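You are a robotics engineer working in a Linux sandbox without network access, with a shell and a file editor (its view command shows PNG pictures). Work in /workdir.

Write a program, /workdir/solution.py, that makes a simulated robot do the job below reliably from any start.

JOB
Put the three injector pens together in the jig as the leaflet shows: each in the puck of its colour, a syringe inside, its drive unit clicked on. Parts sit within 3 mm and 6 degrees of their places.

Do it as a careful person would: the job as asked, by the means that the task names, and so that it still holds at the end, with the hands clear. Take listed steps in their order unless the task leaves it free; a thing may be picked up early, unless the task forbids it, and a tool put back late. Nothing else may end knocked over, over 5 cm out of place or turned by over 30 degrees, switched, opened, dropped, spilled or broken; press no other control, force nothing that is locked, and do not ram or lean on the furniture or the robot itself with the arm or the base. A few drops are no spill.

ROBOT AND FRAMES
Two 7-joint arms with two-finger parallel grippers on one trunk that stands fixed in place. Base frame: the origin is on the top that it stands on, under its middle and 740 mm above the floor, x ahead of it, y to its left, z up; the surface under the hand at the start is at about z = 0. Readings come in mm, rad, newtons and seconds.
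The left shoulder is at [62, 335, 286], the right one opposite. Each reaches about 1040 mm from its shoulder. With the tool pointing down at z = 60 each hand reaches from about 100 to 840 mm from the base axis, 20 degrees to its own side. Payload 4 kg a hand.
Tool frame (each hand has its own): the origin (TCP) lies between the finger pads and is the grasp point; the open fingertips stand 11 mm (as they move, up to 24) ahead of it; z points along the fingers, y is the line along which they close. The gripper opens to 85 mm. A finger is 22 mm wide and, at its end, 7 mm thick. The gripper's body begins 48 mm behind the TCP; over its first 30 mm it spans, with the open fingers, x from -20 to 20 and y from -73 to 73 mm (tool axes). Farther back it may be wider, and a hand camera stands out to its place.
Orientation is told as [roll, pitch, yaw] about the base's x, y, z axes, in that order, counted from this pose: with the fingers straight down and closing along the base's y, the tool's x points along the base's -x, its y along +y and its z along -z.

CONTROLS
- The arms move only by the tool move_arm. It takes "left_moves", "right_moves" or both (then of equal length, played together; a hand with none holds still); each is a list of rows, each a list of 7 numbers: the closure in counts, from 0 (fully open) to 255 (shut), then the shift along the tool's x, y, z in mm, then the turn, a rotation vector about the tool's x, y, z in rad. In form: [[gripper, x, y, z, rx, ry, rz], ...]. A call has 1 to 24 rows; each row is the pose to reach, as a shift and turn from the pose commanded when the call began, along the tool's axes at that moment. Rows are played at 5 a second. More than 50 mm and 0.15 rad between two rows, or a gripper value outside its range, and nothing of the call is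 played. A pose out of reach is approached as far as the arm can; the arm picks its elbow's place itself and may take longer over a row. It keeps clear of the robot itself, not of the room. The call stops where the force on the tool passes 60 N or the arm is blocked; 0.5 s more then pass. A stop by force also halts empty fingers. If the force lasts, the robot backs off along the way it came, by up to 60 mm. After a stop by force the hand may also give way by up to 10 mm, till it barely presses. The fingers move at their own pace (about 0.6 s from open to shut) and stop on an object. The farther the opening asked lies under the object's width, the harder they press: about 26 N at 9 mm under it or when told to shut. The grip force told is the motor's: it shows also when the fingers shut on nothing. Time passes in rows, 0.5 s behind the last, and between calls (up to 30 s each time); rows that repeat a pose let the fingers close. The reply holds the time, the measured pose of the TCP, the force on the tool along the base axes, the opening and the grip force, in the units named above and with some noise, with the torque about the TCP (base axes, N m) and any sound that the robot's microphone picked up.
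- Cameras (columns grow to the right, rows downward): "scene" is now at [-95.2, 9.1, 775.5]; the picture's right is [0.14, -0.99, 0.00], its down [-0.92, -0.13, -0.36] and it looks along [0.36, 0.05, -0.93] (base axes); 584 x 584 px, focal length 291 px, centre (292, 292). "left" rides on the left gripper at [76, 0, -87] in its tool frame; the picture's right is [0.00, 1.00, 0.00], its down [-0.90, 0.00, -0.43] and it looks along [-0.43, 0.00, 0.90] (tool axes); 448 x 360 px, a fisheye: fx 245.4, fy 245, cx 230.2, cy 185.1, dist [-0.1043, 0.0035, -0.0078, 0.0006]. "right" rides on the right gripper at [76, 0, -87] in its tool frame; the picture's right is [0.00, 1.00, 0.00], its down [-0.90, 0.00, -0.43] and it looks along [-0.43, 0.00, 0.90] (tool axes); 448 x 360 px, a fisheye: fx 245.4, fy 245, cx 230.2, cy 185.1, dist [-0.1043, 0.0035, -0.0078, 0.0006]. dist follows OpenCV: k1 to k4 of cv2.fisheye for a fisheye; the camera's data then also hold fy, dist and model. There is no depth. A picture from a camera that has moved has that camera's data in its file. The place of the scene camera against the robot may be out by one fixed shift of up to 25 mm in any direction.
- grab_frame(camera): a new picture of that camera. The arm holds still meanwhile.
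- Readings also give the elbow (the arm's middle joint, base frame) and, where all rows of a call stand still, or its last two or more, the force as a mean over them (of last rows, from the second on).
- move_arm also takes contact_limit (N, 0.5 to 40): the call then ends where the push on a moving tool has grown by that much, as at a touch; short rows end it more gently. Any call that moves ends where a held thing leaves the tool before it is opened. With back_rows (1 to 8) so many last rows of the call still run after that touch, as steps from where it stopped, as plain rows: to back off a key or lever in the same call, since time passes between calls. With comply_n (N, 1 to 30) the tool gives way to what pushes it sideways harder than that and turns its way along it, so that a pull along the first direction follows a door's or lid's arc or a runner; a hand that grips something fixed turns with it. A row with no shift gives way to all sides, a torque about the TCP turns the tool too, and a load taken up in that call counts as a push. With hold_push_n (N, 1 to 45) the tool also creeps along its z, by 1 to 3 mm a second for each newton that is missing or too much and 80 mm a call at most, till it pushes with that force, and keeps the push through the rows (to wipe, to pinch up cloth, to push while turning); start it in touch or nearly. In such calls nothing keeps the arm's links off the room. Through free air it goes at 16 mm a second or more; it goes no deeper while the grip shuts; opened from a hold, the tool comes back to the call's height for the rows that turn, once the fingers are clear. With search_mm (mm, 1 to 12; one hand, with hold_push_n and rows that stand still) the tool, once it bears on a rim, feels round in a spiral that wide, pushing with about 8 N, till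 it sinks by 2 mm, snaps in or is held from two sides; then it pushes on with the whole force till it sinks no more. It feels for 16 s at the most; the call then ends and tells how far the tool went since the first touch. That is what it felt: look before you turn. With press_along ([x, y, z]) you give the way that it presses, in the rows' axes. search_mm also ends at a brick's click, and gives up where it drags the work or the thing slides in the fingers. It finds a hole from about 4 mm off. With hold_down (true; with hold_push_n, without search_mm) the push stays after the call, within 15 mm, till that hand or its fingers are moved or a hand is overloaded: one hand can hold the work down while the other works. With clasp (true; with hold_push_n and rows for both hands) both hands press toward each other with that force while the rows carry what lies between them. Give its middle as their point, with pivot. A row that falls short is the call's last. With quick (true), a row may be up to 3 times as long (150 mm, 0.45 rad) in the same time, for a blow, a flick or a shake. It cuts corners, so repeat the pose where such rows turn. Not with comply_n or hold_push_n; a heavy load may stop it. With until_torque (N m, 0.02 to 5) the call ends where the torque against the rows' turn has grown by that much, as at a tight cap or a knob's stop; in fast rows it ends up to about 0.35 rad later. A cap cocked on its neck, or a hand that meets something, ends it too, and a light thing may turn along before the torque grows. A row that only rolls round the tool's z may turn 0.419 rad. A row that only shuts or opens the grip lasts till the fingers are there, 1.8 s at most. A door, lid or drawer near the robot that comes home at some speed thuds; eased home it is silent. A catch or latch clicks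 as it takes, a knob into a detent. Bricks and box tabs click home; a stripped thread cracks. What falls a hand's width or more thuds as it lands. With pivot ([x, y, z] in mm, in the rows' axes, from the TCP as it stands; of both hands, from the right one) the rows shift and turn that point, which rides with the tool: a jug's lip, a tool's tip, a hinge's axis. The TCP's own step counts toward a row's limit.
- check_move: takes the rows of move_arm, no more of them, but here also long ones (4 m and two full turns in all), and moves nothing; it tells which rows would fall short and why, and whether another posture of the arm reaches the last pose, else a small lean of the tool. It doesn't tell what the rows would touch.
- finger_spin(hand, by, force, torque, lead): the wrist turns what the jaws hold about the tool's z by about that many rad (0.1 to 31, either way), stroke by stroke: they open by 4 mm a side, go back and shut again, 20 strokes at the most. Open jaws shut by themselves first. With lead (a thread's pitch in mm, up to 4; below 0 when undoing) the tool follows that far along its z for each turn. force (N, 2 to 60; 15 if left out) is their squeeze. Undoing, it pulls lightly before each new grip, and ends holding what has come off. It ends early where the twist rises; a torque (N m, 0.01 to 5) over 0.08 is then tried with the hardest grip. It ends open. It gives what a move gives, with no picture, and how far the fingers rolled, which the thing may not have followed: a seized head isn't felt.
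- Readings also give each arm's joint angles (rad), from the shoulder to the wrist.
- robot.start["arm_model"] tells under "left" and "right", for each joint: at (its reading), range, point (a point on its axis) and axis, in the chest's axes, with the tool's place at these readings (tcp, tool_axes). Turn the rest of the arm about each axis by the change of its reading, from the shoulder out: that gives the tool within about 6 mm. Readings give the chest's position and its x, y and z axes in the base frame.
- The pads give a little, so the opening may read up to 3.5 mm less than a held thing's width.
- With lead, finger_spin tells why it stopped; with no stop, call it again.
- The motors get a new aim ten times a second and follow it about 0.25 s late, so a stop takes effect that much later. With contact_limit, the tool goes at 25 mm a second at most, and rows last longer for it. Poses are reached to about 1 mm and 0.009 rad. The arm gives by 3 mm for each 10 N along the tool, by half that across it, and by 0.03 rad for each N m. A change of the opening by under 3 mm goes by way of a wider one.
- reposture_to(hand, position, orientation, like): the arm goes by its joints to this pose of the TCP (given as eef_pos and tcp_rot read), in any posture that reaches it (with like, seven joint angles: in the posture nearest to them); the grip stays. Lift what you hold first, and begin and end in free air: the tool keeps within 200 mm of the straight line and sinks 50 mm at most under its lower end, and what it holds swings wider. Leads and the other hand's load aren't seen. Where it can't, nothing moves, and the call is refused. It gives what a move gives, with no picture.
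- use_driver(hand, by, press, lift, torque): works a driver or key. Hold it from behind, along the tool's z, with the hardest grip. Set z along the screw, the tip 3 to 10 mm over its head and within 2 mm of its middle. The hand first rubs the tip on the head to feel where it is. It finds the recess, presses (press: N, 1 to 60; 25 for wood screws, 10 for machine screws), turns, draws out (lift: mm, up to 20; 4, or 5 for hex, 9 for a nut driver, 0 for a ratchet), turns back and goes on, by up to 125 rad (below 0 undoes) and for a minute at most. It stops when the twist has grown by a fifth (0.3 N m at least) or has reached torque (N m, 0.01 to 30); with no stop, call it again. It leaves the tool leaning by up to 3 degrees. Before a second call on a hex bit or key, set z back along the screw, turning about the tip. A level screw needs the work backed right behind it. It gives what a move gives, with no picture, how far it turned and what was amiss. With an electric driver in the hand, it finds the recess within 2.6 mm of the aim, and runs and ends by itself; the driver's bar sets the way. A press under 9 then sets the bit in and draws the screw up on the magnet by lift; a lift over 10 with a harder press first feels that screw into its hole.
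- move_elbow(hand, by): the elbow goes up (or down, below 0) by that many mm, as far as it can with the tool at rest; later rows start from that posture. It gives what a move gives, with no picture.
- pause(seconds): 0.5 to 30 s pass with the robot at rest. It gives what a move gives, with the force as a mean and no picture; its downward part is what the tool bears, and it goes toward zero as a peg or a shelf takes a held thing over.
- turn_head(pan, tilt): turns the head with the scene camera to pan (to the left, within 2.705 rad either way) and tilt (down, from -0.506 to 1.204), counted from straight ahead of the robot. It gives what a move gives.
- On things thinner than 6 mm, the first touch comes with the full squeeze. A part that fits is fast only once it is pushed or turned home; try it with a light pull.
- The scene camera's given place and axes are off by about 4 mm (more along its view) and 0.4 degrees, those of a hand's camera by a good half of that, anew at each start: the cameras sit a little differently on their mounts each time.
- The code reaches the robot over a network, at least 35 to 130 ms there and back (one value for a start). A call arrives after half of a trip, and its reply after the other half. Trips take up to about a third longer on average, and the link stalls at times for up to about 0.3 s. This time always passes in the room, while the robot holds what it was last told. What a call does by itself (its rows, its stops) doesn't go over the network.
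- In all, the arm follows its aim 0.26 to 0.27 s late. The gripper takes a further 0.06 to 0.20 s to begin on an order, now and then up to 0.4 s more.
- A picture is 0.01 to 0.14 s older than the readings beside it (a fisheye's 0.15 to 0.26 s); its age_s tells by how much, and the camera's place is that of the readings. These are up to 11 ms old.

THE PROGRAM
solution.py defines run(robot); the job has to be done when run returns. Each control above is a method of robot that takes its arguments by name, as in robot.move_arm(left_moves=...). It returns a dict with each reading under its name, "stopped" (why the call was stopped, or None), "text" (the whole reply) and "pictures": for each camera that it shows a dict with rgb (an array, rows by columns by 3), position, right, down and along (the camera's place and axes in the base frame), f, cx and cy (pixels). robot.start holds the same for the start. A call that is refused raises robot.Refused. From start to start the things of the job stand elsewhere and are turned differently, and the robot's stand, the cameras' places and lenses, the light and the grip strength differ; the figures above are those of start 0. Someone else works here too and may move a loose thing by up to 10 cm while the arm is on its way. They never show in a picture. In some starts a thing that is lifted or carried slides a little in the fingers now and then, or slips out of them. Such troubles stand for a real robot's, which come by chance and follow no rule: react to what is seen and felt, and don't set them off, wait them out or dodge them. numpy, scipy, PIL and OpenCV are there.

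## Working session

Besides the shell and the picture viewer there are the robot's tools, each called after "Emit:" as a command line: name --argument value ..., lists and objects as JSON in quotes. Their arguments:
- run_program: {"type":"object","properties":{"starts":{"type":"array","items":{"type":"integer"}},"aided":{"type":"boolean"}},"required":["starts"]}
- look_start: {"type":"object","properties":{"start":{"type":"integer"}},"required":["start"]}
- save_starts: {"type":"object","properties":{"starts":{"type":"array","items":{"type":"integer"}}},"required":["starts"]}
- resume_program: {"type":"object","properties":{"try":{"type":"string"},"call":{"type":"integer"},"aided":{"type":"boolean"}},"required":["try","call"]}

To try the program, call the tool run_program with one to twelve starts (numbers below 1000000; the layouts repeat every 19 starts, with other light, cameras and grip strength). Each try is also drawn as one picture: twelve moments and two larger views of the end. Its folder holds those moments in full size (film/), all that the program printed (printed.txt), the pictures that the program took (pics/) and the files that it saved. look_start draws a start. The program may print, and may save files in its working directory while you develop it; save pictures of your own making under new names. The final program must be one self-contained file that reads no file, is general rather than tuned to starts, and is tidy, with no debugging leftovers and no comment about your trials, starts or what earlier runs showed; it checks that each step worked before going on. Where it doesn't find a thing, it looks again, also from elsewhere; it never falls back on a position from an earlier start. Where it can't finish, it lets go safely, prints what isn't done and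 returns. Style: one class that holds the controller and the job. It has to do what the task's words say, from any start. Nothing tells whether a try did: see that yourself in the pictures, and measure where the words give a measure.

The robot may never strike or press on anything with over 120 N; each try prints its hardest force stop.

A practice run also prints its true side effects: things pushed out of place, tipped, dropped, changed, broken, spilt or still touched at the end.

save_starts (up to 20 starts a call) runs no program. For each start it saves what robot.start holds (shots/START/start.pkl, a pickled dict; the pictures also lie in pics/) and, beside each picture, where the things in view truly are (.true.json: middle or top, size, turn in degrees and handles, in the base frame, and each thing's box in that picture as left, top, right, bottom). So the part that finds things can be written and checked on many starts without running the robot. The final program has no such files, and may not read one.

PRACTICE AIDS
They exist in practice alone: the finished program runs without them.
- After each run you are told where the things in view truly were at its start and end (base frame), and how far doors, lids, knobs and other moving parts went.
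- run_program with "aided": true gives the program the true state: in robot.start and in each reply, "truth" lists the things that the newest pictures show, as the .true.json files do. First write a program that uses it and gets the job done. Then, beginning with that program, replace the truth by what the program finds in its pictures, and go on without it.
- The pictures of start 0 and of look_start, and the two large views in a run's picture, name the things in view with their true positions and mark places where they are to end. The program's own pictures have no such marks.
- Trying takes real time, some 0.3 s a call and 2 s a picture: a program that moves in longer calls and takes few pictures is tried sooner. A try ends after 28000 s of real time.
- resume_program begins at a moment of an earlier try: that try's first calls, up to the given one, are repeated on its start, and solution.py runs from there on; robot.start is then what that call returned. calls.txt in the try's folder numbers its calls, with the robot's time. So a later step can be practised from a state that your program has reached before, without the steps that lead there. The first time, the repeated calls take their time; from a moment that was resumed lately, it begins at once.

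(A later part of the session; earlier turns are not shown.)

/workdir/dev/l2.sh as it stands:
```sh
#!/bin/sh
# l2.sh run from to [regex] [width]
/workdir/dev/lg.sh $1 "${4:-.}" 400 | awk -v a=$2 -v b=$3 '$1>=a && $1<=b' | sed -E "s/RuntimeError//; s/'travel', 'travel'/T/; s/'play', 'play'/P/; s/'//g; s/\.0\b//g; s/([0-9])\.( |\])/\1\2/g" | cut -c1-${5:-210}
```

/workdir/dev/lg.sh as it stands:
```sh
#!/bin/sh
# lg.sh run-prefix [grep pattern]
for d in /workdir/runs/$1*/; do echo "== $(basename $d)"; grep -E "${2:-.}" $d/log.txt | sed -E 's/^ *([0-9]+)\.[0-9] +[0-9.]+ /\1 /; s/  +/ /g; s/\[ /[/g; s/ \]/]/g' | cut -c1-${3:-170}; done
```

Emit:
run_program --starts '[126,129,130,131,132,133,136,140,142,143]' --aided true

```text
start 126: the program ran to its end; ended at 1263 s after 608 calls; force stops 0; side effects: none; picture: runs/026_start126/film.png
truly, at the start (base frame, mm): orange pen shell middle [251.0, 211.0, 57.0], turned 105.0 degrees; filled pen syringe middle [301.0, 296.0, 52.0], turned 105.0 degrees; teal pen shell middle [183.0, 193.0, 57.0], turned 105.0 degrees; filled pen syringe middle [233.0, 279.0, 52.0], turned 105.0 degrees; purple pen shell middle [318.0, 229.0, 57.0], turned 105.0 degrees; filled pen syringe middle [165.0, 261.0, 52.0], turned 105.0 degrees; orange drive unit middle [185.0, -144.0, 37.0], turned 77.0 degrees; teal drive unit middle [340.0, 27.0, 47.0], turned 71.0 degrees; purple drive unit middle [190.0, -253.0, 37.0], turned 84.0 degrees; drive unit board middle [350.0, -230.0, 12.0], turned -90.0 degrees; leaflet middle [562.0, 85.0, 133.0], turned -86.0 degrees; shell board middle [242.0, 245.0, 24.0], turned -75.0 degrees
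truly, at the end (base frame, mm): orange pen shell middle [320.0, 85.0, 55.0], turned 83.0 degrees; teal pen shell middle [320.0, 0.0, 55.0], turned 143.0 degrees; purple pen shell middle [320.0, -85.0, 55.0], turned 56.0 degrees; orange drive unit middle [320.0, 85.0, 125.0], turned 97.0 degrees; teal drive unit middle [320.0, 0.0, 125.0], turned 32.0 degrees; purple drive unit middle [320.0, -85.0, 125.0], turned 120.0 degrees; test vial middle [355.0, 803.0, 39.0], turned 90.0 degrees; spacer sleeve middle [310.0, -795.0, 35.0], turned 90.0 degrees; test vial middle [290.0, 803.0, 39.0], turned 90.0 degrees; spacer sleeve middle [255.0, -795.0, 35.0], turned 90.0 degrees; spacer sleeve middle [310.0, -855.0, 35.0], turned 90.0 degrees; test vial middle [355.0, 865.0, 39.0], turned 90.0 degrees; test vial middle [420.0, 865.0, 39.0], turned 90.0 degrees; test vial middle [290.0, 865.0, 39.0], turned 90.0 degrees; spacer sleeve middle [255.0, -855.0, 35.0], turned 90.0 degrees; spacer board middle [200.0, -825.0, 16.0], turned -90.0 degrees
Mishap: dropped on purpose
Mishap: dropped on purpose
Mishap: dropped on purpose
All three pens are assembled.

start 129: the program ran to its end; ended at 3141 s after 1405 calls; force stops 0; side effects: none; picture: runs/026_start129/film.png
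truly, at the start (base frame, mm): orange pen shell middle [268.0, 239.0, 57.0], turned 103.0 degrees; filled pen syringe middle [320.0, 323.0, 52.0], turned 103.0 degrees; teal pen shell middle [200.0, 223.0, 57.0], turned 103.0 degrees; filled pen syringe middle [252.0, 307.0, 52.0], turned 103.0 degrees; purple pen shell middle [336.0, 255.0, 57.0], turned 103.0 degrees; filled pen syringe middle [184.0, 291.0, 52.0], turned 103.0 degrees; orange drive unit middle [144.0, -278.0, 37.0], turned 156.0 degrees; teal drive unit middle [329.0, 49.0, 37.0], turned -28.0 degrees; purple drive unit middle [336.0, -151.0, 37.0], turned 36.0 degrees; leaflet middle [522.0, -28.0, 133.0], turned -89.0 degrees; shell board middle [260.0, 273.0, 24.0], turned -77.0 degrees; drive unit board middle [300.0, -230.0, 12.0], turned -90.0 degrees
truly, at the end (base frame, mm): orange pen shell middle [270.0, 85.0, 55.0], turned -107.0 degrees; filled pen syringe middle [270.0, -84.0, 62.0], turned 132.0 degrees; teal pen shell middle [270.0, 0.0, 55.0], turned 60.0 degrees; purple pen shell middle [270.0, -85.0, 55.0], turned -19.0 degrees; orange drive unit middle [270.0, 85.0, 125.0], turned 146.0 degrees; teal drive unit middle [270.0, 0.0, 125.0], turned -59.0 degrees; purple drive unit middle [208.0, -121.0, 37.0], turned -163.0 degrees; test vial middle [370.0, 803.0, 39.0], turned 90.0 degrees; test vial middle [305.0, 803.0, 39.0], turned 90.0 degrees; spacer sleeve middle [260.0, -795.0, 35.0], turned 90.0 degrees; spacer sleeve middle [205.0, -795.0, 35.0], turned 90.0 degrees; test vial middle [370.0, 865.0, 39.0], turned 90.0 degrees; spacer sleeve middle [260.0, -855.0, 35.0], turned 90.0 degrees; test vial middle [240.0, 865.0, 39.0], turned 90.0 degrees; spacer sleeve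 middle [205.0, -855.0, 35.0], turned 90.0 degrees; spacer board middle [150.0, -825.0, 16.0], turned -90.0 degrees
Mishap: dropped on purpose
Mishap: no shell is seen
Mishap: the shell is no longer where it was seen
Mishap: the shell is no longer where it was seen
Mishap: the shell is no longer where it was seen
Mishap: the shell is no longer where it was seen
Mishap: the shell is no longer where it was seen
Mishap: dropped on purpose
Mishap: dropped on purpose
Mishap: no drive is seen
Mishap: no drive is seen
Mishap: no drive is seen
Mishap: no drive is seen
Mishap: no drive is seen
Mishap: no drive is seen
Mishap: no drive is seen
Mishap: no free way for the arm
Mishap: no drive is seen
Mishap: no drive is seen
Mishap: no drive is seen
Not fitted: purple drive

start 130: the program ran to its end; ended at 1165 s after 557 calls; force stops 0; side effects: none; picture: runs/026_start130/film.png
truly, at the start (base frame, mm): orange pen shell middle [280.0, 99.0, 57.0], turned 117.0 degrees; filled pen syringe middle [310.0, 193.0, 52.0], turned 117.0 degrees; teal pen shell middle [218.0, 66.0, 57.0], turned 117.0 degrees; filled pen syringe middle [248.0, 161.0, 52.0], turned 117.0 degrees; purple pen shell middle [342.0, 131.0, 57.0], turned 117.0 degrees; filled pen syringe middle [185.0, 129.0, 52.0], turned 117.0 degrees; orange drive unit middle [355.0, -150.0, 37.0], turned 71.0 degrees; teal drive unit middle [168.0, -447.0, 37.0], turned 53.0 degrees; purple drive unit middle [283.0, -110.0, 47.0], turned 108.0 degrees; leaflet middle [524.0, -133.0, 133.0], turned -89.0 degrees; drive unit board middle [300.0, -380.0, 12.0], turned -90.0 degrees; shell board middle [264.0, 130.0, 24.0], turned -63.0 degrees
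truly, at the end (base frame, mm): orange pen shell middle [270.0, -65.0, 55.0], turned 112.0 degrees; teal pen shell middle [270.0, -150.0, 55.0], turned -176.0 degrees; purple pen shell middle [270.0, -235.0, 55.0], turned 77.0 degrees; orange drive unit middle [270.0, -65.0, 125.0], turned 61.0 degrees; teal drive unit middle [270.0, -150.0, 125.0], turned 173.0 degrees; purple drive unit middle [270.0, -235.0, 125.0], turned 110.0 degrees; test vial middle [370.0, 653.0, 39.0], turned 90.0 degrees; test vial middle [305.0, 653.0, 39.0], turned 90.0 degrees; test vial middle [370.0, 715.0, 39.0], turned 90.0 degrees; test vial middle [305.0, 715.0, 39.0], turned 90.0 degrees; test vial middle [240.0, 653.0, 39.0], turned 90.0 degrees; drive unit board middle [300.0, -380.0, 12.0], turned -90.0 degrees
Mishap: dropped on purpose
Mishap: dropped on purpose
Mishap: dropped on purpose
All three pens are assembled.

start 131: the program ran to its end; ended at 1749 s after 787 calls; force stops 0; side effects: none; picture: runs/026_start131/film.png
truly, at the start (base frame, mm): orange pen shell middle [284.0, 251.0, 57.0], turned 76.0 degrees; filled pen syringe middle [369.0, 301.0, 52.0], turned 76.0 degrees; teal pen shell middle [217.0, 268.0, 57.0], turned 76.0 degrees; filled pen syringe middle [302.0, 319.0, 52.0], turned 76.0 degrees; purple pen shell middle [352.0, 233.0, 57.0], turned 76.0 degrees; filled pen syringe middle [234.0, 336.0, 52.0], turned 76.0 degrees; orange drive unit middle [371.0, -161.0, 37.0], turned 16.0 degrees; teal drive unit middle [417.0, 81.0, 37.0], turned 132.0 degrees; purple drive unit middle [322.0, -313.0, 37.0], turned -41.0 degrees; leaflet middle [578.0, -75.0, 133.0], turned -88.0 degrees; drive unit board middle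 [350.0, -230.0, 12.0], turned -90.0 degrees; shell board middle [293.0, 285.0, 24.0], turned -104.0 degrees
truly, at the end (base frame, mm): orange pen shell middle [320.0, 85.0, 55.0], turned 50.0 degrees; teal pen shell middle [320.0, 0.0, 55.0], turned 33.0 degrees; purple pen shell middle [320.0, -85.0, 55.0], turned 152.0 degrees; orange drive unit middle [320.0, 85.0, 125.0], turned 58.0 degrees; teal drive unit middle [320.0, 0.0, 125.0], turned 131.0 degrees; purple drive unit middle [320.0, -85.0, 125.0], turned 44.0 degrees; test vial middle [355.0, 803.0, 39.0], turned 90.0 degrees; spacer sleeve middle [310.0, -795.0, 35.0], turned 90.0 degrees; test vial middle [420.0, 803.0, 39.0], turned 90.0 degrees; test vial middle [290.0, 803.0, 39.0], turned 90.0 degrees; spacer sleeve middle [255.0, -795.0, 35.0], turned 90.0 degrees; spacer sleeve middle [310.0, -855.0, 35.0], turned 90.0 degrees; test vial middle [420.0, 865.0, 39.0], turned 90.0 degrees; test vial middle [290.0, 865.0, 39.0], turned 90.0 degrees; spacer sleeve middle [255.0, -855.0, 35.0], turned 90.0 degrees; spacer board middle [200.0, -825.0, 16.0], turned -90.0 degrees
Mishap: dropped on purpose
Mishap: stopped in row 12 (right hand): the held thing left the tool; the commanded pose is now the measured one
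Mishap: stopped in row 11 (left hand): the held thing left the tool; the commanded pose is now the measured one
Mishap: dropped on purpose
Mishap: dropped on purpose
Mishap: stopped in row 15 (right hand): the held thing left the tool; the commanded pose is now the measured one
All three pens are assembled.

start 132: the program ran to its end; ended at 1766 s after 814 calls; force stops 0; side effects: none; picture: runs/026_start132/film.png
truly, at the start (base frame, mm): orange pen shell middle [248.0, 185.0, 57.0], turned 91.0 degrees; filled pen syringe middle [317.0, 255.0, 52.0], turned 91.0 degrees; teal pen shell middle [178.0, 184.0, 57.0], turned 91.0 degrees; filled pen syringe middle [247.0, 255.0, 52.0], turned 91.0 degrees; purple pen shell middle [318.0, 185.0, 57.0], turned 91.0 degrees; filled pen syringe middle [177.0, 254.0, 52.0], turned 91.0 degrees; orange drive unit middle [246.0, -93.0, 47.0], turned 30.0 degrees; teal drive unit middle [242.0, -9.0, 47.0], turned -73.0 degrees; purple drive unit middle [378.0, -136.0, 37.0], turned 142.0 degrees; leaflet middle [525.0, 10.0, 133.0], turned -89.0 degrees; drive unit board middle [300.0, -280.0, 12.0], turned -90.0 degrees; shell board middle [247.0, 220.0, 24.0], turned -89.0 degrees
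truly, at the end (base frame, mm): orange pen shell middle [270.0, 35.0, 55.0], turned -66.0 degrees; filled pen syringe middle [269.0, -135.0, 62.0], turned -27.0 degrees; teal pen shell middle [270.0, -50.0, 55.0], turned 92.0 degrees; purple pen shell middle [270.0, -135.0, 55.0], turned 61.0 degrees; orange drive unit middle [270.0, 35.0, 125.0], turned 41.0 degrees; teal drive unit middle [270.0, -50.0, 125.0], turned -73.0 degrees; purple drive unit middle [270.0, -135.0, 125.0], turned -119.0 degrees; test vial middle [370.0, 753.0, 39.0], turned 90.0 degrees; spacer sleeve middle [260.0, -845.0, 35.0], turned 90.0 degrees; spacer sleeve middle [205.0, -845.0, 35.0], turned 90.0 degrees; spacer sleeve middle [260.0, -905.0, 35.0], turned 90.0 degrees; drive unit board middle [300.0, -280.0, 12.0], turned -90.0 degrees; spacer sleeve middle [205.0, -905.0, 35.0], turned 90.0 degrees
Mishap: dropped on purpose
Mishap: dropped on purpose
Mishap: the syringe is not where it seemed to be
Mishap: the syringe is not where it seemed to be
Mishap: dropped on purpose
All three pens are assembled.

start 133: the program ran to its end; ended at 1190 s after 577 calls; force stops 0; side effects: none; picture: runs/026_start133/film.png
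truly, at the start (base frame, mm): orange pen shell middle [286.0, 232.0, 57.0], turned 111.0 degrees; filled pen syringe middle [326.0, 322.0, 52.0], turned 111.0 degrees; teal pen shell middle [221.0, 206.0, 57.0], turned 111.0 degrees; filled pen syringe middle [261.0, 297.0, 52.0], turned 111.0 degrees; purple pen shell middle [351.0, 257.0, 57.0], turned 111.0 degrees; filled pen syringe middle [196.0, 272.0, 52.0], turned 111.0 degrees; orange drive unit middle [151.0, -21.0, 37.0], turned 106.0 degrees; teal drive unit middle [251.0, -147.0, 37.0], turned 139.0 degrees; purple drive unit middle [302.0, -97.0, 47.0], turned 151.0 degrees; leaflet middle [530.0, -4.0, 133.0], turned -92.0 degrees; drive unit board middle [300.0, -230.0, 12.0], turned -90.0 degrees; shell board middle [274.0, 264.0, 24.0], turned -69.0 degrees
truly, at the end (base frame, mm): orange pen shell middle [270.0, 85.0, 55.0], turned 82.0 degrees; teal pen shell middle [270.0, 1.0, 55.0], turned 81.0 degrees; purple pen shell middle [270.0, -84.0, 55.0], turned 150.0 degrees; filled pen syringe middle [270.0, 86.0, 62.0], turned 77.0 degrees; orange drive unit middle [270.0, 85.0, 125.0], turned -49.0 degrees; teal drive unit middle [270.0, 1.0, 125.0], turned 139.0 degrees; purple drive unit middle [270.0, -84.0, 125.0], turned 162.0 degrees; test vial middle [370.0, 803.0, 39.0], turned 90.0 degrees; test vial middle [305.0, 803.0, 39.0], turned 90.0 degrees; spacer sleeve middle [260.0, -795.0, 35.0], turned 90.0 degrees; test vial middle [240.0, 803.0, 39.0], turned 90.0 degrees; spacer sleeve middle [205.0, -795.0, 35.0], turned 90.0 degrees; test vial middle [370.0, 865.0, 39.0], turned 90.0 degrees; test vial middle [305.0, 865.0, 39.0], turned 90.0 degrees; spacer sleeve middle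 [260.0, -855.0, 35.0], turned 90.0 degrees; test vial middle [240.0, 865.0, 39.0], turned 90.0 degrees
Mishap: dropped on purpose
Mishap: dropped on purpose
Mishap: dropped on purpose
All three pens are assembled.

start 136: the program ran to its end; ended at 1154 s after 528 calls; force stops 0; side effects: none; picture: runs/026_start136/film.png
truly, at the start (base frame, mm): orange pen shell middle [299.0, 253.0, 57.0], turned 81.0 degrees; filled pen syringe middle [379.0, 311.0, 52.0], turned 81.0 degrees; teal pen shell middle [230.0, 263.0, 57.0], turned 81.0 degrees; filled pen syringe middle [310.0, 322.0, 52.0], turned 81.0 degrees; purple pen shell middle [368.0, 242.0, 57.0], turned 81.0 degrees; filled pen syringe middle [241.0, 333.0, 52.0], turned 81.0 degrees; orange drive unit middle [417.0, -321.0, 10.0], turned -159.0 degrees; teal drive unit middle [337.0, 55.0, 47.0], turned 22.0 degrees; purple drive unit middle [242.0, 84.0, 37.0], turned -74.0 degrees; leaflet middle [580.0, -35.0, 133.0], turned -90.0 degrees; drive unit board middle [309.0, -237.0, 12.0], turned -93.0 degrees; shell board middle [305.0, 287.0, 24.0], turned -99.0 degrees
truly, at the end (base frame, mm): orange pen shell middle [320.0, 85.0, 55.0], turned 174.0 degrees; filled pen syringe middle [320.0, -85.0, 62.0], turned 21.0 degrees; teal pen shell middle [320.0, 0.0, 55.0], turned 62.0 degrees; filled pen syringe middle [320.0, 1.0, 62.0], turned 3.0 degrees; purple pen shell middle [320.0, -85.0, 55.0], turned 64.0 degrees; orange drive unit middle [320.0, 85.0, 125.0], turned 140.0 degrees; teal drive unit middle [320.0, 0.0, 125.0], turned -3.0 degrees; purple drive unit middle [320.0, -85.0, 125.0], turned -105.0 degrees; test vial middle [355.0, 803.0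, 39.0], turned 90.0 degrees; spacer sleeve middle [310.0, -795.0, 35.0], turned 90.0 degrees; test vial middle [420.0, 803.0, 39.0], turned 90.0 degrees; spacer sleeve middle [255.0, -795.0, 35.0], turned 90.0 degrees; spacer sleeve middle [310.0, -855.0, 35.0], turned 90.0 degrees; test vial middle [420.0, 865.0, 39.0], turned 90.0 degrees; test vial middle [290.0, 865.0, 39.0], turned 90.0 degrees; spacer sleeve middle [255.0, -855.0, 35.0], turned 90.0 degrees
Mishap: dropped on purpose
Mishap: the syringe is not where it seemed to be
Mishap: dropped on purpose
Mishap: dropped on purpose
All three pens are assembled.

start 140: the program ran to its end; ended at 2611 s after 1146 calls; force stops 0; side effects: none; picture: runs/026_start140/film.png
truly, at the start (base frame, mm): orange pen shell middle [284.0, 234.0, 57.0], turned 112.0 degrees; filled pen syringe middle [322.0, 326.0, 52.0], turned 112.0 degrees; teal pen shell middle [219.0, 208.0, 57.0], turned 112.0 degrees; filled pen syringe middle [257.0, 299.0, 52.0], turned 112.0 degrees; purple pen shell middle [348.0, 261.0, 57.0], turned 112.0 degrees; filled pen syringe middle [192.0, 272.0, 52.0], turned 112.0 degrees; orange drive unit middle [426.0, -234.0, 49.0], turned 175.0 degrees; teal drive unit middle [497.0, 150.0, 37.0], turned 24.0 degrees; purple drive unit middle [317.0, -115.0, 16.0], turned -152.0 degrees; leaflet middle [626.0, 64.0, 133.0], turned -90.0 degrees; drive unit board middle [376.0, -196.0, 12.0], turned -96.0 degrees; shell board middle [270.0, 267.0, 24.0], turned -68.0 degrees
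truly, at the end (base frame, mm): orange pen shell middle [370.0, 135.0, 55.0], turned 121.0 degrees; teal pen shell middle [370.0, 50.0, 55.0], turned -21.0 degrees; purple pen shell middle [370.0, -35.0, 55.0], turned 102.0 degrees; orange drive unit middle [370.0, 135.0, 125.0], turned -88.0 degrees; teal drive unit middle [370.0, 50.0, 125.0], turned 24.0 degrees; purple drive unit middle [370.0, -35.0, 125.0], turned 153.0 degrees; spacer sleeve middle [360.0, -745.0, 35.0], turned 90.0 degrees; spacer sleeve middle [305.0, -745.0, 35.0], turned 90.0 degrees; spacer sleeve middle [360.0, -805.0, 35.0], turned 90.0 degrees; spacer sleeve middle [305.0, -805.0, 35.0], turned 90.0 degrees; spacer board middle [250.0, -775.0, 16.0], turned -90.0 degrees; shell board middle [270.0, 266.0, 24.0], turned -68.0 degrees
Mishap: dropped on purpose
Mishap: no way to grip the shell
Mishap: no free way for the arm
Mishap: no way to grip the shell
Mishap: no way to grip the shell
Mishap: no way to grip the shell
Mishap: dropped on purpose
Mishap: dropped on purpose
Mishap: stopped in row 3 (right hand): the held thing left the tool; the commanded pose is now the measured one
Mishap: stopped in row 16 (left hand): the held thing left the tool; the commanded pose is now the measured one
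Mishap: no free way for the arm
Mishap: no free way for the arm
All three pens are assembled.

start 142: the program ran to its end; ended at 1710 s after 753 calls; force stops 0; side effects: none; picture: runs/026_start142/film.png
truly, at the start (base frame, mm): orange pen shell middle [329.0, 244.0, 57.0], turned 120.0 degrees; filled pen syringe middle [356.0, 339.0, 52.0], turned 120.0 degrees; teal pen shell middle [269.0, 209.0, 57.0], turned 120.0 degrees; filled pen syringe middle [295.0, 304.0, 52.0], turned 120.0 degrees; purple pen shell middle [390.0, 278.0, 57.0], turned 120.0 degrees; filled pen syringe middle [234.0, 270.0, 52.0], turned 120.0 degrees; orange drive unit middle [397.0, -91.0, 10.0], turned -89.0 degrees; teal drive unit middle [251.0, -61.0, 37.0], turned 157.0 degrees; purple drive unit middle [248.0, -309.0, 37.0], turned -31.0 degrees; shell board middle [312.0, 274.0, 24.0], turned -60.0 degrees; leaflet middle [577.0, 72.0, 133.0], turned -87.0 degrees; drive unit board middle [350.0, -230.0, 12.0], turned -90.0 degrees
truly, at the end (base frame, mm): orange pen shell middle [320.0, 85.0, 55.0], turned 110.0 degrees; teal pen shell middle [320.0, 0.0, 55.0], turned 136.0 degrees; purple pen shell middle [320.0, -85.0, 55.0], turned 141.0 degrees; orange drive unit middle [320.0, 85.0, 125.0], turned -112.0 degrees; teal drive unit middle [320.0, 0.0, 125.0], turned 113.0 degrees; purple drive unit middle [320.0, -85.0, 125.0], turned 9.0 degrees; spacer sleeve middle [310.0, -795.0, 35.0], turned 90.0 degrees; test vial middle [420.0, 803.0, 39.0], turned 90.0 degrees; spacer sleeve middle [255.0, -795.0, 35.0], turned 90.0 degrees; spacer sleeve middle [310.0, -855.0, 35.0], turned 90.0 degrees; spacer sleeve middle [255.0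, -855.0, 35.0], turned 90.0 degrees; spacer board middle [200.0, -825.0, 16.0], turned -90.0 degrees; shell board middle [293.0, 292.0, 24.0], turned -73.0 degrees
Mishap: dropped on purpose
Mishap: dropped on purpose
Mishap: the syringe is no longer where it was seen
Mishap: dropped on purpose
All three pens are assembled.

start 143: the program ran to its end; ended at 1031 s after 503 calls; force stops 0; side effects: none; picture: runs/026_start143/film.png
truly, at the start (base frame, mm): orange pen shell middle [289.0, 153.0, 57.0], turned 115.0 degrees; filled pen syringe middle [323.0, 247.0, 52.0], turned 115.0 degrees; teal pen shell middle [226.0, 123.0, 57.0], turned 115.0 degrees; filled pen syringe middle [259.0, 217.0, 52.0], turned 115.0 degrees; purple pen shell middle [353.0, 183.0, 57.0], turned 115.0 degrees; filled pen syringe middle [196.0, 187.0, 52.0], turned 115.0 degrees; orange drive unit middle [181.0, -233.0, 37.0], turned 40.0 degrees; teal drive unit middle [401.0, -254.0, 37.0], turned 172.0 degrees; purple drive unit middle [236.0, -219.0, 37.0], turned -168.0 degrees; leaflet middle [560.0, -14.0, 133.0], turned -94.0 degrees; shell board middle [274.0, 185.0, 24.0], turned -65.0 degrees; drive unit board middle [350.0, -330.0, 12.0], turned -90.0 degrees
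truly, at the end (base frame, mm): orange pen shell middle [320.0, -15.0, 55.0], turned 73.0 degrees; teal pen shell middle [320.0, -100.0, 55.0], turned 100.0 degrees; purple pen shell middle [320.0, -185.0, 55.0], turned 97.0 degrees; orange drive unit middle [320.0, -15.0, 125.0], turned -132.0 degrees; teal drive unit middle [320.0, -100.0, 125.0], turned -168.0 degrees; purple drive unit middle [320.0, -185.0, 125.0], turned -149.0 degrees; test vial middle [355.0, 703.0, 39.0], turned 90.0 degrees; test vial middle [420.0, 703.0, 39.0], turned 90.0 degrees; drive unit board middle [350.0, -330.0, 12.0], turned -90.0 degrees; spacer sleeve middle [310.0, -895.0, 35.0], turned 90.0 degrees; spacer sleeve middle [255.0, -895.0, 35.0], turned 90.0 degrees
Mishap: dropped on purpose
Mishap: dropped on purpose
Mishap: dropped on purpose
All three pens are assembled.
```

```bash
cd /workdir; dev/lg.sh 026_start129 'DROP|MISHAP|SURVEY|PICK|RAKE|inspect|measure #.*osh|set_down' 175 | head -60
```

```text
== 026_start129
124 l SURVEY #0-20 leaflet [425. -30.] 1 wall 622.5 slabs [268.8 1.]-90 [260. 272.5]14 [300. -227.5]1 fitted 0
124 l PICK <osh [266.4 241.1 57.] s0.34> right gap 41 cost 1.0 pitch 0 contact [0. 0. 5.] s 60 lean 0
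165 r measure #20 <osh [266.8 238.5 57.] s0.40> d [0.4 -2.7 0.] err[-1.2 -0.5 0.] tilt 0/0
169 r measure #21 <osh [267.4 239.3 57.] s0.45> d [0.6 0.9 0.] err[-0.6 0.3 0.] tilt 0/0
175 r DROP <osh [269.8 209.7 163.2] ax(0.00 -0.01 1.00) s0.34>
177 r MISHAP fit ('shell',) orange RuntimeError('dropped on purpose') ['fit', 'line_up', 'view_of_rim', 'travel', 'travel', 'play']
302 r SURVEY #22-38 leaflet [425. -30.] 1 wall 622.5 slabs [268.8 1.]-90 [260. 272.5]14 [300. -230.]1 fitted 0
339 r inspect #40 <osh [226.9 155.4 10.5] ax(-1.00 0.09 0.00) s0.39> <osh [226.8 155.2 10.5] ax(-1.00 0.09 0.00) s0.38> err[-0.2 0.2 0.5] tilt 90/91
339 r PICK <osh [226.8 155.2 10.5] ax(-1.00 0.09 0.00) s0.38> left gap 35 cost 8.2 pitch -110 contact [4.4 0. 16.5] s 50 lean 20
371 l measure #41 <osh [226.6 155.3 10.5] ax(-1.00 0.09 0.00) s0.36> d [-0.1 0.2 0.] err[-0.4 0.3 0.5] tilt 90/91
375 l measure #42 <osh [226.2 155.4 10.5] ax(-1.00 0.09 0.00) s0.35> d [-0.5 0.1 0.] err[-0.8 0.4 0.5] tilt 90/91
398 l set_down orange -> <osh [443.8 275.2 10.5] ax(0.37 0.93 0.00)>
418 l inspect #47 <osh [443.8 275.2 10.5] ax(0.37 0.93 0.00)> <osh [443. 274.6 10.5] ax(0.36 0.93 0.00) s0.39> err[-1. 0.6 0.5] tilt 90/91
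418 l PICK <osh [443. 274.6 10.5] ax(0.36 0.93 0.00) s0.39> left gap 35 cost 4.0 pitch 52 contact [5.1 0. 16.8] s 50 lean 38
434 l measure #48 <osh [442.9 274.3 10.5] ax(0.36 0.93 0.00) s0.37> d [-0. -0.3 0.] err[-1.1 0.3 0.5] tilt 90/91
439 l measure #49 <osh [442.9 274.3 10.5] ax(0.35 0.94 0.00) s0.35> d [0.2 -0. 0.] err[-1.1 0.3 0.5] tilt 90/91
469 l set_down orange -> <osh [353.1 -323.6 45.] s0.28>
469 l PICK <osh [353.1 -323.6 45.] s0.28> left gap 41 cost 1.7 pitch -30 contact [0. 0. 5.] s 60 lean 30
478 l measure #53 <osh [352.9 -325.7 45.] s0.29> d [-0.2 -2.1 0.] err[-1.1 -0.7 0.] tilt 0/0
482 l measure #54 <osh [353. -325.6 45.] s0.32> d [0.1 0.1 0.] err[-1. -0.6 0.] tilt 0/0
515 l measure #57 <osh [269.2 86.2 55.] s0.38> d [0.5 0.4 0.] err[-0.8 1.2 0.] tilt 0/0
515 l MISHAP fit ('shell',) teal RuntimeError('no shell is seen') ['fit', 'fetch']
560 l SURVEY #58-68 leaflet [422.5 -30.] 1 wall 622.5 slabs [268.8 1.]-90 [260. 272.5]14 [300. -227.5]1 fitted 1
560 l PICK <tsh [196.8 226.7 57.] s0.29> right gap 41 cost 1.5 pitch 0 contact [0. 0. 5.] s 60 lean 0
596 r MISHAP fit ('shell',) teal RuntimeError('the shell is no longer where it was seen') ['fit', 'fetch', 'advance', 'pick', 'reach_for', 'reach_for']
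698 l SURVEY #69-89 leaflet [425. -30.] 1 wall 622.5 slabs [268.8 1.]-90 [260. 272.5]14 [300. -227.5]1 fitted 1
698 l PICK <tsh [195.8 227.3 57.] s0.35> left gap 41 cost 2.7 pitch -30 contact [0. 0. 5.] s 60 lean 30
715 l MISHAP fit ('shell',) teal RuntimeError('the shell is no longer where it was seen') ['fit', 'fetch', 'advance', 'pick', 'reach_for', 'reach_for']
820 r SURVEY #90-110 leaflet [425. -30.] 1 wall 620.0 slabs [268.8 1.]-90 [260. 272.5]14 [300. -227.5]1 fitted 1
820 r PICK <tsh [195.7 226.1 57.] s0.32> right gap 41 cost 1.7 pitch 0 contact [0. 0. 5.] s 60 lean 0
834 r MISHAP fit ('shell',) teal RuntimeError('the shell is no longer where it was seen') ['fit', 'fetch', 'advance', 'pick', 'reach_for', 'reach_for']
943 l SURVEY #111-131 leaflet [425. -30.] 1 wall 622.5 slabs [268.8 1.]-90 [260. 272.5]14 [300. -227.5]1 fitted 1
943 l PICK <tsh [196.1 227.2 57.] s0.33> right gap 41 cost 3.7 pitch 0 contact [0. 0. 5.] s 60 lean 0
974 r MISHAP fit ('shell',) teal RuntimeError('the shell is no longer where it was seen') ['fit', 'fetch', 'advance', 'pick', 'reach_for', 'reach_for']
1080 l SURVEY #132-152 leaflet [425. -30.] 1 wall 620.0 slabs [268.8 1.]-90 [260. 272.5]14 [300. -227.5]1 fitted 1
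1080 l PICK <tsh [196. 226.9 57.] s0.34> left gap 41 cost 3.7 pitch -30 contact [0. 0. 5.] s 60 lean 30
1095 l MISHAP fit ('shell',) teal RuntimeError('the shell is no longer where it was seen') ['fit', 'fetch', 'advance', 'pick', 'reach_for', 'reach_for']
1142 l SURVEY #153-163 leaflet [422.5 -30.] 1 wall 622.5 slabs [268.8 1.]-90 [260. 272.5]14 [300. -227.5]-1 fitted 1
1142 l PICK <psh [334.2 257.3 57.] s0.29> left gap 41 cost 4.0 pitch -15 contact [0. 0. 5.] s 60 lean 15
1210 l PICK <tsh [196.9 226.6 57.] s0.30> right gap 41 cost 1.5 pitch 0 contact [0. 0. 5.] s 60 lean 0
1258 r PICK <sy [182.6 292.4 52.] s0.33> right gap 35 cost 0.9 pitch -15 contact [0. 0. 7.] s 79 lean 15
1275 r measure #176 <osh [269.9 86.7 55.] s0.37> d [1.2 1. 0.] err[-0.1 1.7 0.] tilt 0/0
1292 r measure #178 <osh [269.3 85.4 55.] s0.31> d [0.6 -0.3 0.] err[-0.7 0.4 0.] tilt 0/0
1292 r PICK <sy [250.5 308.1 52.] s0.33> right gap 35 cost 1.0 pitch -15 contact [0. 0. 7.] s 79 lean 15
1324 r PICK <sy [318.3 325. 52.] s0.36> right gap 35 cost 1.5 pitch -15 contact [0. 0. 7.] s 79 lean 15
1340 r DROP <sy [326.7 79.1 182.4] ax(-0.01 0.01 1.00) s0.36>
1342 r MISHAP fit ('syringe',) purple RuntimeError('dropped on purpose') ['fit', 'line_up', 'view_of_rim', 'travel', 'travel', 'play']
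1426 r SURVEY #187-200 leaflet [425. -30.] 1 wall 625.0 slabs [268.8 1.]-90 [260. 272.5]14 [300. -230.]-1 fitted 5
1450 r inspect #202 <sy [262.5 46.3 16.8] ax(-1.00 -0.04 0.05) s0.47> <sy [262. 46. 15.3] ax(-1.00 -0.04 0.02) s0.48> err[0. 0. 0.3] tilt 89/90
1450 r PICK <sy [262. 46. 15.3] ax(-1.00 -0.04 0.02) s0.48> right gap 25 cost 10.9 pitch 90 contact [0. 0. 19.4] s 62 lean 1
1487 r set_down purple -> <sy [369. 153.7 8.2] ax(0.20 0.98 0.03)>
1509 r inspect #209 <sy [369. 153.7 8.2] ax(0.20 0.98 0.03)> <sy [369.2 155. 6.] ax(0.18 0.98 0.03) s0.30> err[-0.8 -0. -0.] tilt 88/88
1509 r PICK <sy [369.2 155. 6.] ax(0.18 0.98 0.03) s0.30> left gap 25 cost 3.3 pitch 42 contact [7.4 0. 21.] s 50 lean 46
1576 l PICK <odr [144. -277.6 37.] s0.38> left gap 41 cost 1.1 pitch -15 contact [0. 0. 5.] s 60 lean 15
1600 l measure #219 <osh [267.8 85.6 55.] s0.27> d [-1.5 -0.2 0.] err[-2.2 0.6 0.] tilt 0/0
1620 l PICK <tdr [328.4 49.6 37.] s0.41> left gap 41 cost 0.1 pitch 0 contact [0. 0. 5.] s 60 lean 0
1657 l PICK <pdr [335.4 -150.3 37.] s0.39> left gap 41 cost 0.0 pitch 0 contact [0. 0. 5.] s 60 lean 0
1671 l DROP <pdr [268.4 -84.9 205.3] ax(-0.00 -0.00 1.00) s0.39>
1673 l MISHAP fit ('drive',) purple RuntimeError('dropped on purpose') ['fit', 'line_up', 'view_of_rim', 'travel', 'travel', 'play']
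```

```bash
cd /workdir && dev/lg.sh 026_start142 'DROP|MISHAP|SURVEY|PICK|RAKE|inspect|set_down|>>|rake' 190 | grep -v 'snap' | head -70
```

```text
== 026_start142
173 l SURVEY #0-23 leaflet [482.5 65.] 3 wall 672.5 slabs [319.8 0.8]-90 [312.5 272.5]29 [350. -227.5]1 fitted 0
204 l inspect #25 <odr [396. -89.8 10.3] ax(1.00 0.01 -0.01) s0.51> <odr [396.4 -89.7 10.3] ax(1.00 0.01 0.03) s0.50> err[-0.6 1.3 0.3] tilt 89/90
204 l PICK <odr [396.4 -89.7 10.3] ax(1.00 0.01 0.03) s0.50> left gap 35 cost 1.6 pitch 90 contact [0. 0. 14.7] s 50 lean 1
249 l set_down None -> <odr [428.5 -24.4 11.9] ax(-0.49 -0.87 -0.01)>
273 l inspect #32 <odr [428.5 -24.4 11.9] ax(-0.49 -0.87 -0.01)> <odr [428.8 -24.6 10.5] ax(-0.50 -0.87 0.00) s0.50> err[-0.2 1.4 0.5] tilt 90/90
273 l PICK <odr [428.8 -24.6 10.5] ax(-0.50 -0.87 0.00) s0.50> left gap 35 cost 2.7 pitch 52 contact [5.1 0. 16.8] s 50 lean 38
317 l set_down None -> <odr [429.6 -129.8 37.] s0.44>
317 l PICK <osh [329.1 244.5 57.] s0.34> left gap 41 cost 0.8 pitch -15 contact [0. 0. 5.] s 60 lean 15
335 l DROP <osh [334.1 130.6 162.8] ax(-0.02 0.01 1.00) s0.34>
337 l >> heard: thud
337 l MISHAP fit ('shell',) orange RuntimeError('dropped on purpose') ['fit', 'line_up', 'view_of_rim', 'travel', 'travel', 'play']
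434 l SURVEY #40-53 leaflet [480. 67.5] 3 wall 675.0 slabs [319.8 0.8]-90 [312.5 272.5]30 [350. -227.5]1 fitted 0
458 l inspect #55 <osh [395.1 218.3 10.5] ax(0.70 0.71 0.00) s0.45> <osh [394.9 218.2 10.5] ax(0.71 0.71 0.00) s0.45> err[-0.1 1.2 0.5] tilt 90/91
458 l RAKE <osh [394.9 218.2 10.5] ax(0.71 0.71 0.00) s0.45> right [-0. -55. 0.] gap 13 cost 2.2 pitch 90 contact [0. 0. 32.6] s 45 lean 0
496 r rake orange -> <osh [394.8 162.8 10.5] ax(0.71 0.70 0.00) s0.43>
515 r inspect #60 <osh [394.8 162.8 10.5] ax(0.71 0.70 0.00) s0.43> <osh [399.7 167.5 10.5] ax(0.70 0.72 0.00) s0.40> err[-0.3 0.5 0.5] tilt 90/91
515 r PICK <osh [399.7 167.5 10.5] ax(0.70 0.72 0.00) s0.40> right gap 35 cost 2.0 pitch 90 contact [0. 0. 14.7] s 50 lean 0
561 r set_down orange -> <osh [173.8 140.9 10.4] ax(0.64 -0.76 0.00)>
576 r inspect #67 <osh [173.8 140.9 10.4] ax(0.64 -0.76 0.00)> <osh [174.1 140.4 10.5] ax(0.65 -0.76 0.00) s0.38> err[0.1 0.4 0.5] tilt 90/91
576 r PICK <osh [174.1 140.4 10.5] ax(0.65 -0.76 0.00) s0.38> right gap 35 cost 4.7 pitch 52 contact [5.1 0. 16.8] s 50 lean 38
626 r set_down orange -> <osh [414.6 168.9 45.] s0.32>
626 r PICK <osh [414.6 168.9 45.] s0.32> right gap 41 cost 0.0 pitch 0 contact [0. 0. 5.] s 60 lean 0
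653 r PICK <tsh [267.7 209.5 57.] s0.38> right gap 41 cost 0.0 pitch 0 contact [0. 0. 5.] s 60 lean 0
694 r >> the right tool went since the first touch: [0.6, -0.9, -1.5]
698 r PICK <psh [389.7 279.1 57.] s0.35> right gap 41 cost 1.3 pitch -15 contact [0. 0. 5.] s 60 lean 15
735 r PICK <sy [234.3 270.5 52.] s0.38> right gap 35 cost 0.1 pitch 0 contact [0. 0. 7.] s 79 lean 0
751 r DROP <sy [254.9 240. 164.8] ax(-0.00 -0.00 1.00) s0.38>
753 r >> heard: thud
753 r MISHAP fit ('syringe',) orange RuntimeError('dropped on purpose') ['fit', 'line_up', 'view_of_rim', 'travel', 'travel', 'play']
929 r SURVEY #90-113 leaflet [482.5 65.] 3 wall 675.0 slabs [319.8 0.8]-90 [315. 275.]30 [350. -227.5]1 fitted 3
972 r inspect #115 <sy [256.5 149.7 6.] ax(0.99 -0.17 0.03) s0.27> <sy [256.4 149.5 6.] ax(0.99 -0.16 0.03) s0.27> err[-1.6 0.5 -0.] tilt 88/88
972 r RAKE <sy [256.4 149.5 6.] ax(0.99 -0.16 0.03) s0.27> right [-77.9 45. 0.] gap 7 cost 3.7 pitch -115 contact [10.7 0. 29.2] s 64 lean 27
1000 r rake orange -> <sy [179.7 194.6 6.] ax(0.99 -0.17 0.03) s0.28>
1022 r inspect #120 <sy [179.7 194.6 6.] ax(0.99 -0.17 0.03) s0.28> <sy [237.5 170.9 3.5] ax(-1.00 0.06 -0.01) s0.21> err[7.5 -0.1 -2.5] tilt 90/88
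1022 r PICK <sy [237.5 170.9 3.5] ax(-1.00 0.06 -0.01) s0.21> right gap 25 cost 14.0 pitch 52 contact [8.8 0. 21.8] s 62 lean 38
1033 r MISHAP fit ('syringe',) orange RuntimeError('the syringe is no longer where it was seen') ['fit', 'fetch', 'advance', 'pick', 'reach_for', 'reach_for']
1200 r SURVEY #122-145 leaflet [482.5 65.] 3 wall 672.5 slabs [319.8 0.8]-90 [295. 290.]17 [350. -227.5]1 fitted 3
1249 r inspect #147 <sy [229. 172.2 6.] ax(1.00 -0.07 0.03) s0.26> <sy [229.2 171.1 6.] ax(1.00 -0.04 0.03) s0.25> err[-0.8 0.1 -0.] tilt 88/88
1249 r PICK <sy [229.2 171.1 6.] ax(1.00 -0.04 0.03) s0.25> left gap 25 cost 8.7 pitch 42 contact [7.4 0. 21.] s 50 lean 46
1312 l PICK <sy [282.2 325.2 52.] s0.41> left gap 35 cost 1.2 pitch -15 contact [0. 0. 7.] s 79 lean 15
1347 l PICK <sy [348.9 346.3 52.] s0.44> left gap 35 cost 0.7 pitch 0 contact [0. 0. 7.] s 79 lean 0
1384 l PICK <odr [430.3 -129.6 37.] s0.41> left gap 41 cost 0.0 pitch 0 contact [0. 0. 5.] s 60 lean 0
1421 l PICK <tdr [250.8 -60.5 37.] s0.36> left gap 41 cost 0.0 pitch 0 contact [0. 0. 5.] s 60 lean 0
1434 l DROP <tdr [255.7 -55.3 158.1] ax(-0.01 0.00 1.00) s0.36>
1436 l >> heard: thud
1436 l MISHAP fit ('drive',) teal RuntimeError('dropped on purpose') ['fit', 'line_up', 'view_of_rim', 'travel', 'travel', 'play']
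1515 l SURVEY #173-186 leaflet [480. 67.5] 3 wall 675.0 slabs [319.8 0.8]-90 [292.5 290.]17 [350. -227.5]1 fitted 7
1539 l inspect #188 <tdr [200.3 -74.5 10.5] ax(-0.91 -0.41 0.00) s0.49> <tdr [200.2 -74.5 10.5] ax(-0.91 -0.41 0.00) s0.49> err[0.2 1.5 -0.5] tilt 90/90
1539 l PICK <tdr [200.2 -74.5 10.5] ax(-0.91 -0.41 0.00) s0.49> left gap 35 cost 6.7 pitch -52 contact [-5.1 0. 16.8] s 50 lean 38
1589 l set_down teal -> <tdr [175.1 141.9 37.] s0.39>
1589 l PICK <tdr [175.1 141.9 37.] s0.39> right gap 41 cost 1.0 pitch 0 contact [0. 0. 5.] s 60 lean 0
1636 r PICK <pdr [248.4 -308.2 37.] s0.36> right gap 41 cost 1.6 pitch -30 contact [0. 0. 5.] s 60 lean 30
```

```bash
cd /workdir && dev/lg.sh 026_start129 'measure #.*tsh|find_parts|      ' 230 | head -32 | cut -c1-230; dev/l2.sh 026_start129 1670 1900 '.' 200 | head -20
```

```text
== 026_start129
124 l find_parts 0 9
124 l sy 0.42 ok | tsh 0.36 ok | osh 0.34 ok | sy 0.34 ok | psh 0.33 ok | sy 0.32 ok | tdr 0.40 ok | pdr 0.35 ok | odr 0.33 ok |
225 r find_parts 0 9 <osh [226.7 155.5 10.5] ax(-1.00 0.09 0.00) s0.38>
225 r find_parts 0 9 <osh [226.8 155.6 10.5] ax(-1.00 0.08 0.00) s0.39>
267 r find_parts 0 9 <osh [226.9 155.4 10.5] ax(-1.00 0.09 0.00) s0.39> <tsh [197.6 224.6 57.] s0.24>
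302 r find_parts 0 8 <osh [226.9 155.4 10.5] ax(-1.00 0.09 0.00) s0.39>
302 r sy 0.48 ok | sy 0.47 ok | sy 0.47 ok | tdr 0.43 ok | psh 0.40 ok | osh 0.39 [227. 155. 10.] err[-0.1 0.4 0.5] tilt 90/91 | pdr 0.39 ok | odr 0.34 ok |
560 l find_parts 1 8
560 l find_parts 1 8
560 l tdr 0.36 ok | sy 0.35 ok | sy 0.34 ok | pdr 0.33 ok | sy 0.33 ok | odr 0.30 ok | psh 0.30 ok | tsh 0.29 ok |
596 r measure #68 <tsh [198.1 223.3 57.] s0.13> d [1.3 -3.4 0.] err[0.1 -2.7 -1.] tilt 0/5
698 l find_parts 1 8
698 l sy 0.42 ok | tdr 0.39 ok | sy 0.39 ok | sy 0.37 ok | odr 0.36 ok | tsh 0.35 ok | pdr 0.35 ok | psh 0.32 ok |
715 l measure #89 <tsh [196.8 225.3 57.] s0.12> d [1. -2. 0.] err[-1.2 -0.7 -1.] tilt 0/5
820 r find_parts 1 8
820 r tdr 0.40 ok | sy 0.38 ok | sy 0.37 ok | psh 0.35 ok | pdr 0.35 ok | sy 0.34 ok | odr 0.34 ok | tsh 0.32 ok |
834 r measure #110 <tsh [198.8 224. 57.] s0.16> d [3.1 -2.1 0.] err[0.8 -2. -1.] tilt 0/5
943 l find_parts 1 8
943 l sy 0.41 ok | tdr 0.41 ok | sy 0.36 ok | odr 0.36 ok | psh 0.35 ok | sy 0.35 ok | pdr 0.34 ok | tsh 0.33 ok |
974 r measure #131 <tsh [198.1 222.6 57.] s0.12> d [2. -4.6 0.] err[0.1 -3.4 -1.] tilt 0/5
1080 l find_parts 1 8
1080 l sy 0.39 ok | tdr 0.37 ok | sy 0.37 ok | sy 0.37 ok | odr 0.35 ok | pdr 0.35 ok | tsh 0.34 ok | psh 0.34 ok |
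1095 l measure #152 <tsh [196.5 225.8 57.] s0.16> d [0.5 -1.1 0.] err[-1.5 -0.2 -1.] tilt 0/5
1142 l find_parts 1 8
1142 l find_parts 1 8
1142 l sy 0.36 ok | tdr 0.35 ok | pdr 0.34 ok | sy 0.33 ok | sy 0.33 ok | odr 0.30 ok | tsh 0.30 ok | psh 0.29 ok |
1232 r measure #168 <tsh [199.6 223.3 57.] s0.45> d [2.7 -3.3 0.] err[-0.4 0.3 0.] tilt 0/0
1236 r measure #169 <tsh [199.5 223. 57.] s0.46> d [-0.1 -0.3 0.] err[-0.5 -0. 0.] tilt 0/0
1258 r measure #172 <tsh [269.5 0.8 55.] s0.42> d [0.7 -0.1 0.] err[-0.5 0.8 0.] tilt 0/0
1308 r measure #182 <tsh [269.1 1.2 55.] s0.44> d [-0.4 0.3 0.] err[-0.9 1.2 0.] tilt 0/0
1324 r measure #184 <tsh [268.9 0.5 55.] s0.34> d [-0.6 -0.3 0.] err[-1.1 0.5 0.] tilt 0/0
1671 l DROP <pdr [268.4 -84.9 205.3] ax(-0.00 -0.00 1.00) s0.39>
1673 l MISHAP fit (drive,) purple (dropped on purpose) [fit, line_up, view_of_rim, T, play]
1683 l posture [-0.1 0.3 0.8 1.6 -0.2 1.3 -0.6] [380 590 295]
1718 l find_parts 8 0
1740 l posture [-0.2 0.3 0.6 1.6 -0.2 1.3 -0.7] [380 590 295]
1780 r find_parts 8 1 <pdr [434.1 -37.6 40.6] ax(0.19 -0.84 0.50) s0.23>
1812 r find_parts 8 0
1812 r SURVEY #228-251 leaflet [425 -30] 1 wall 622.5 slabs [268.8 1]-90 [260 272.5]14 [300 -227.5]1 fitted 8
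1812 r 
1812 r MISHAP fit (drive,) purple (no drive is seen) [fit, fetch]
1891 l posture [-0.1 0.1 0.6 1.8 -0.1 1.3 -0.9] [344.6 541.4 295]
```

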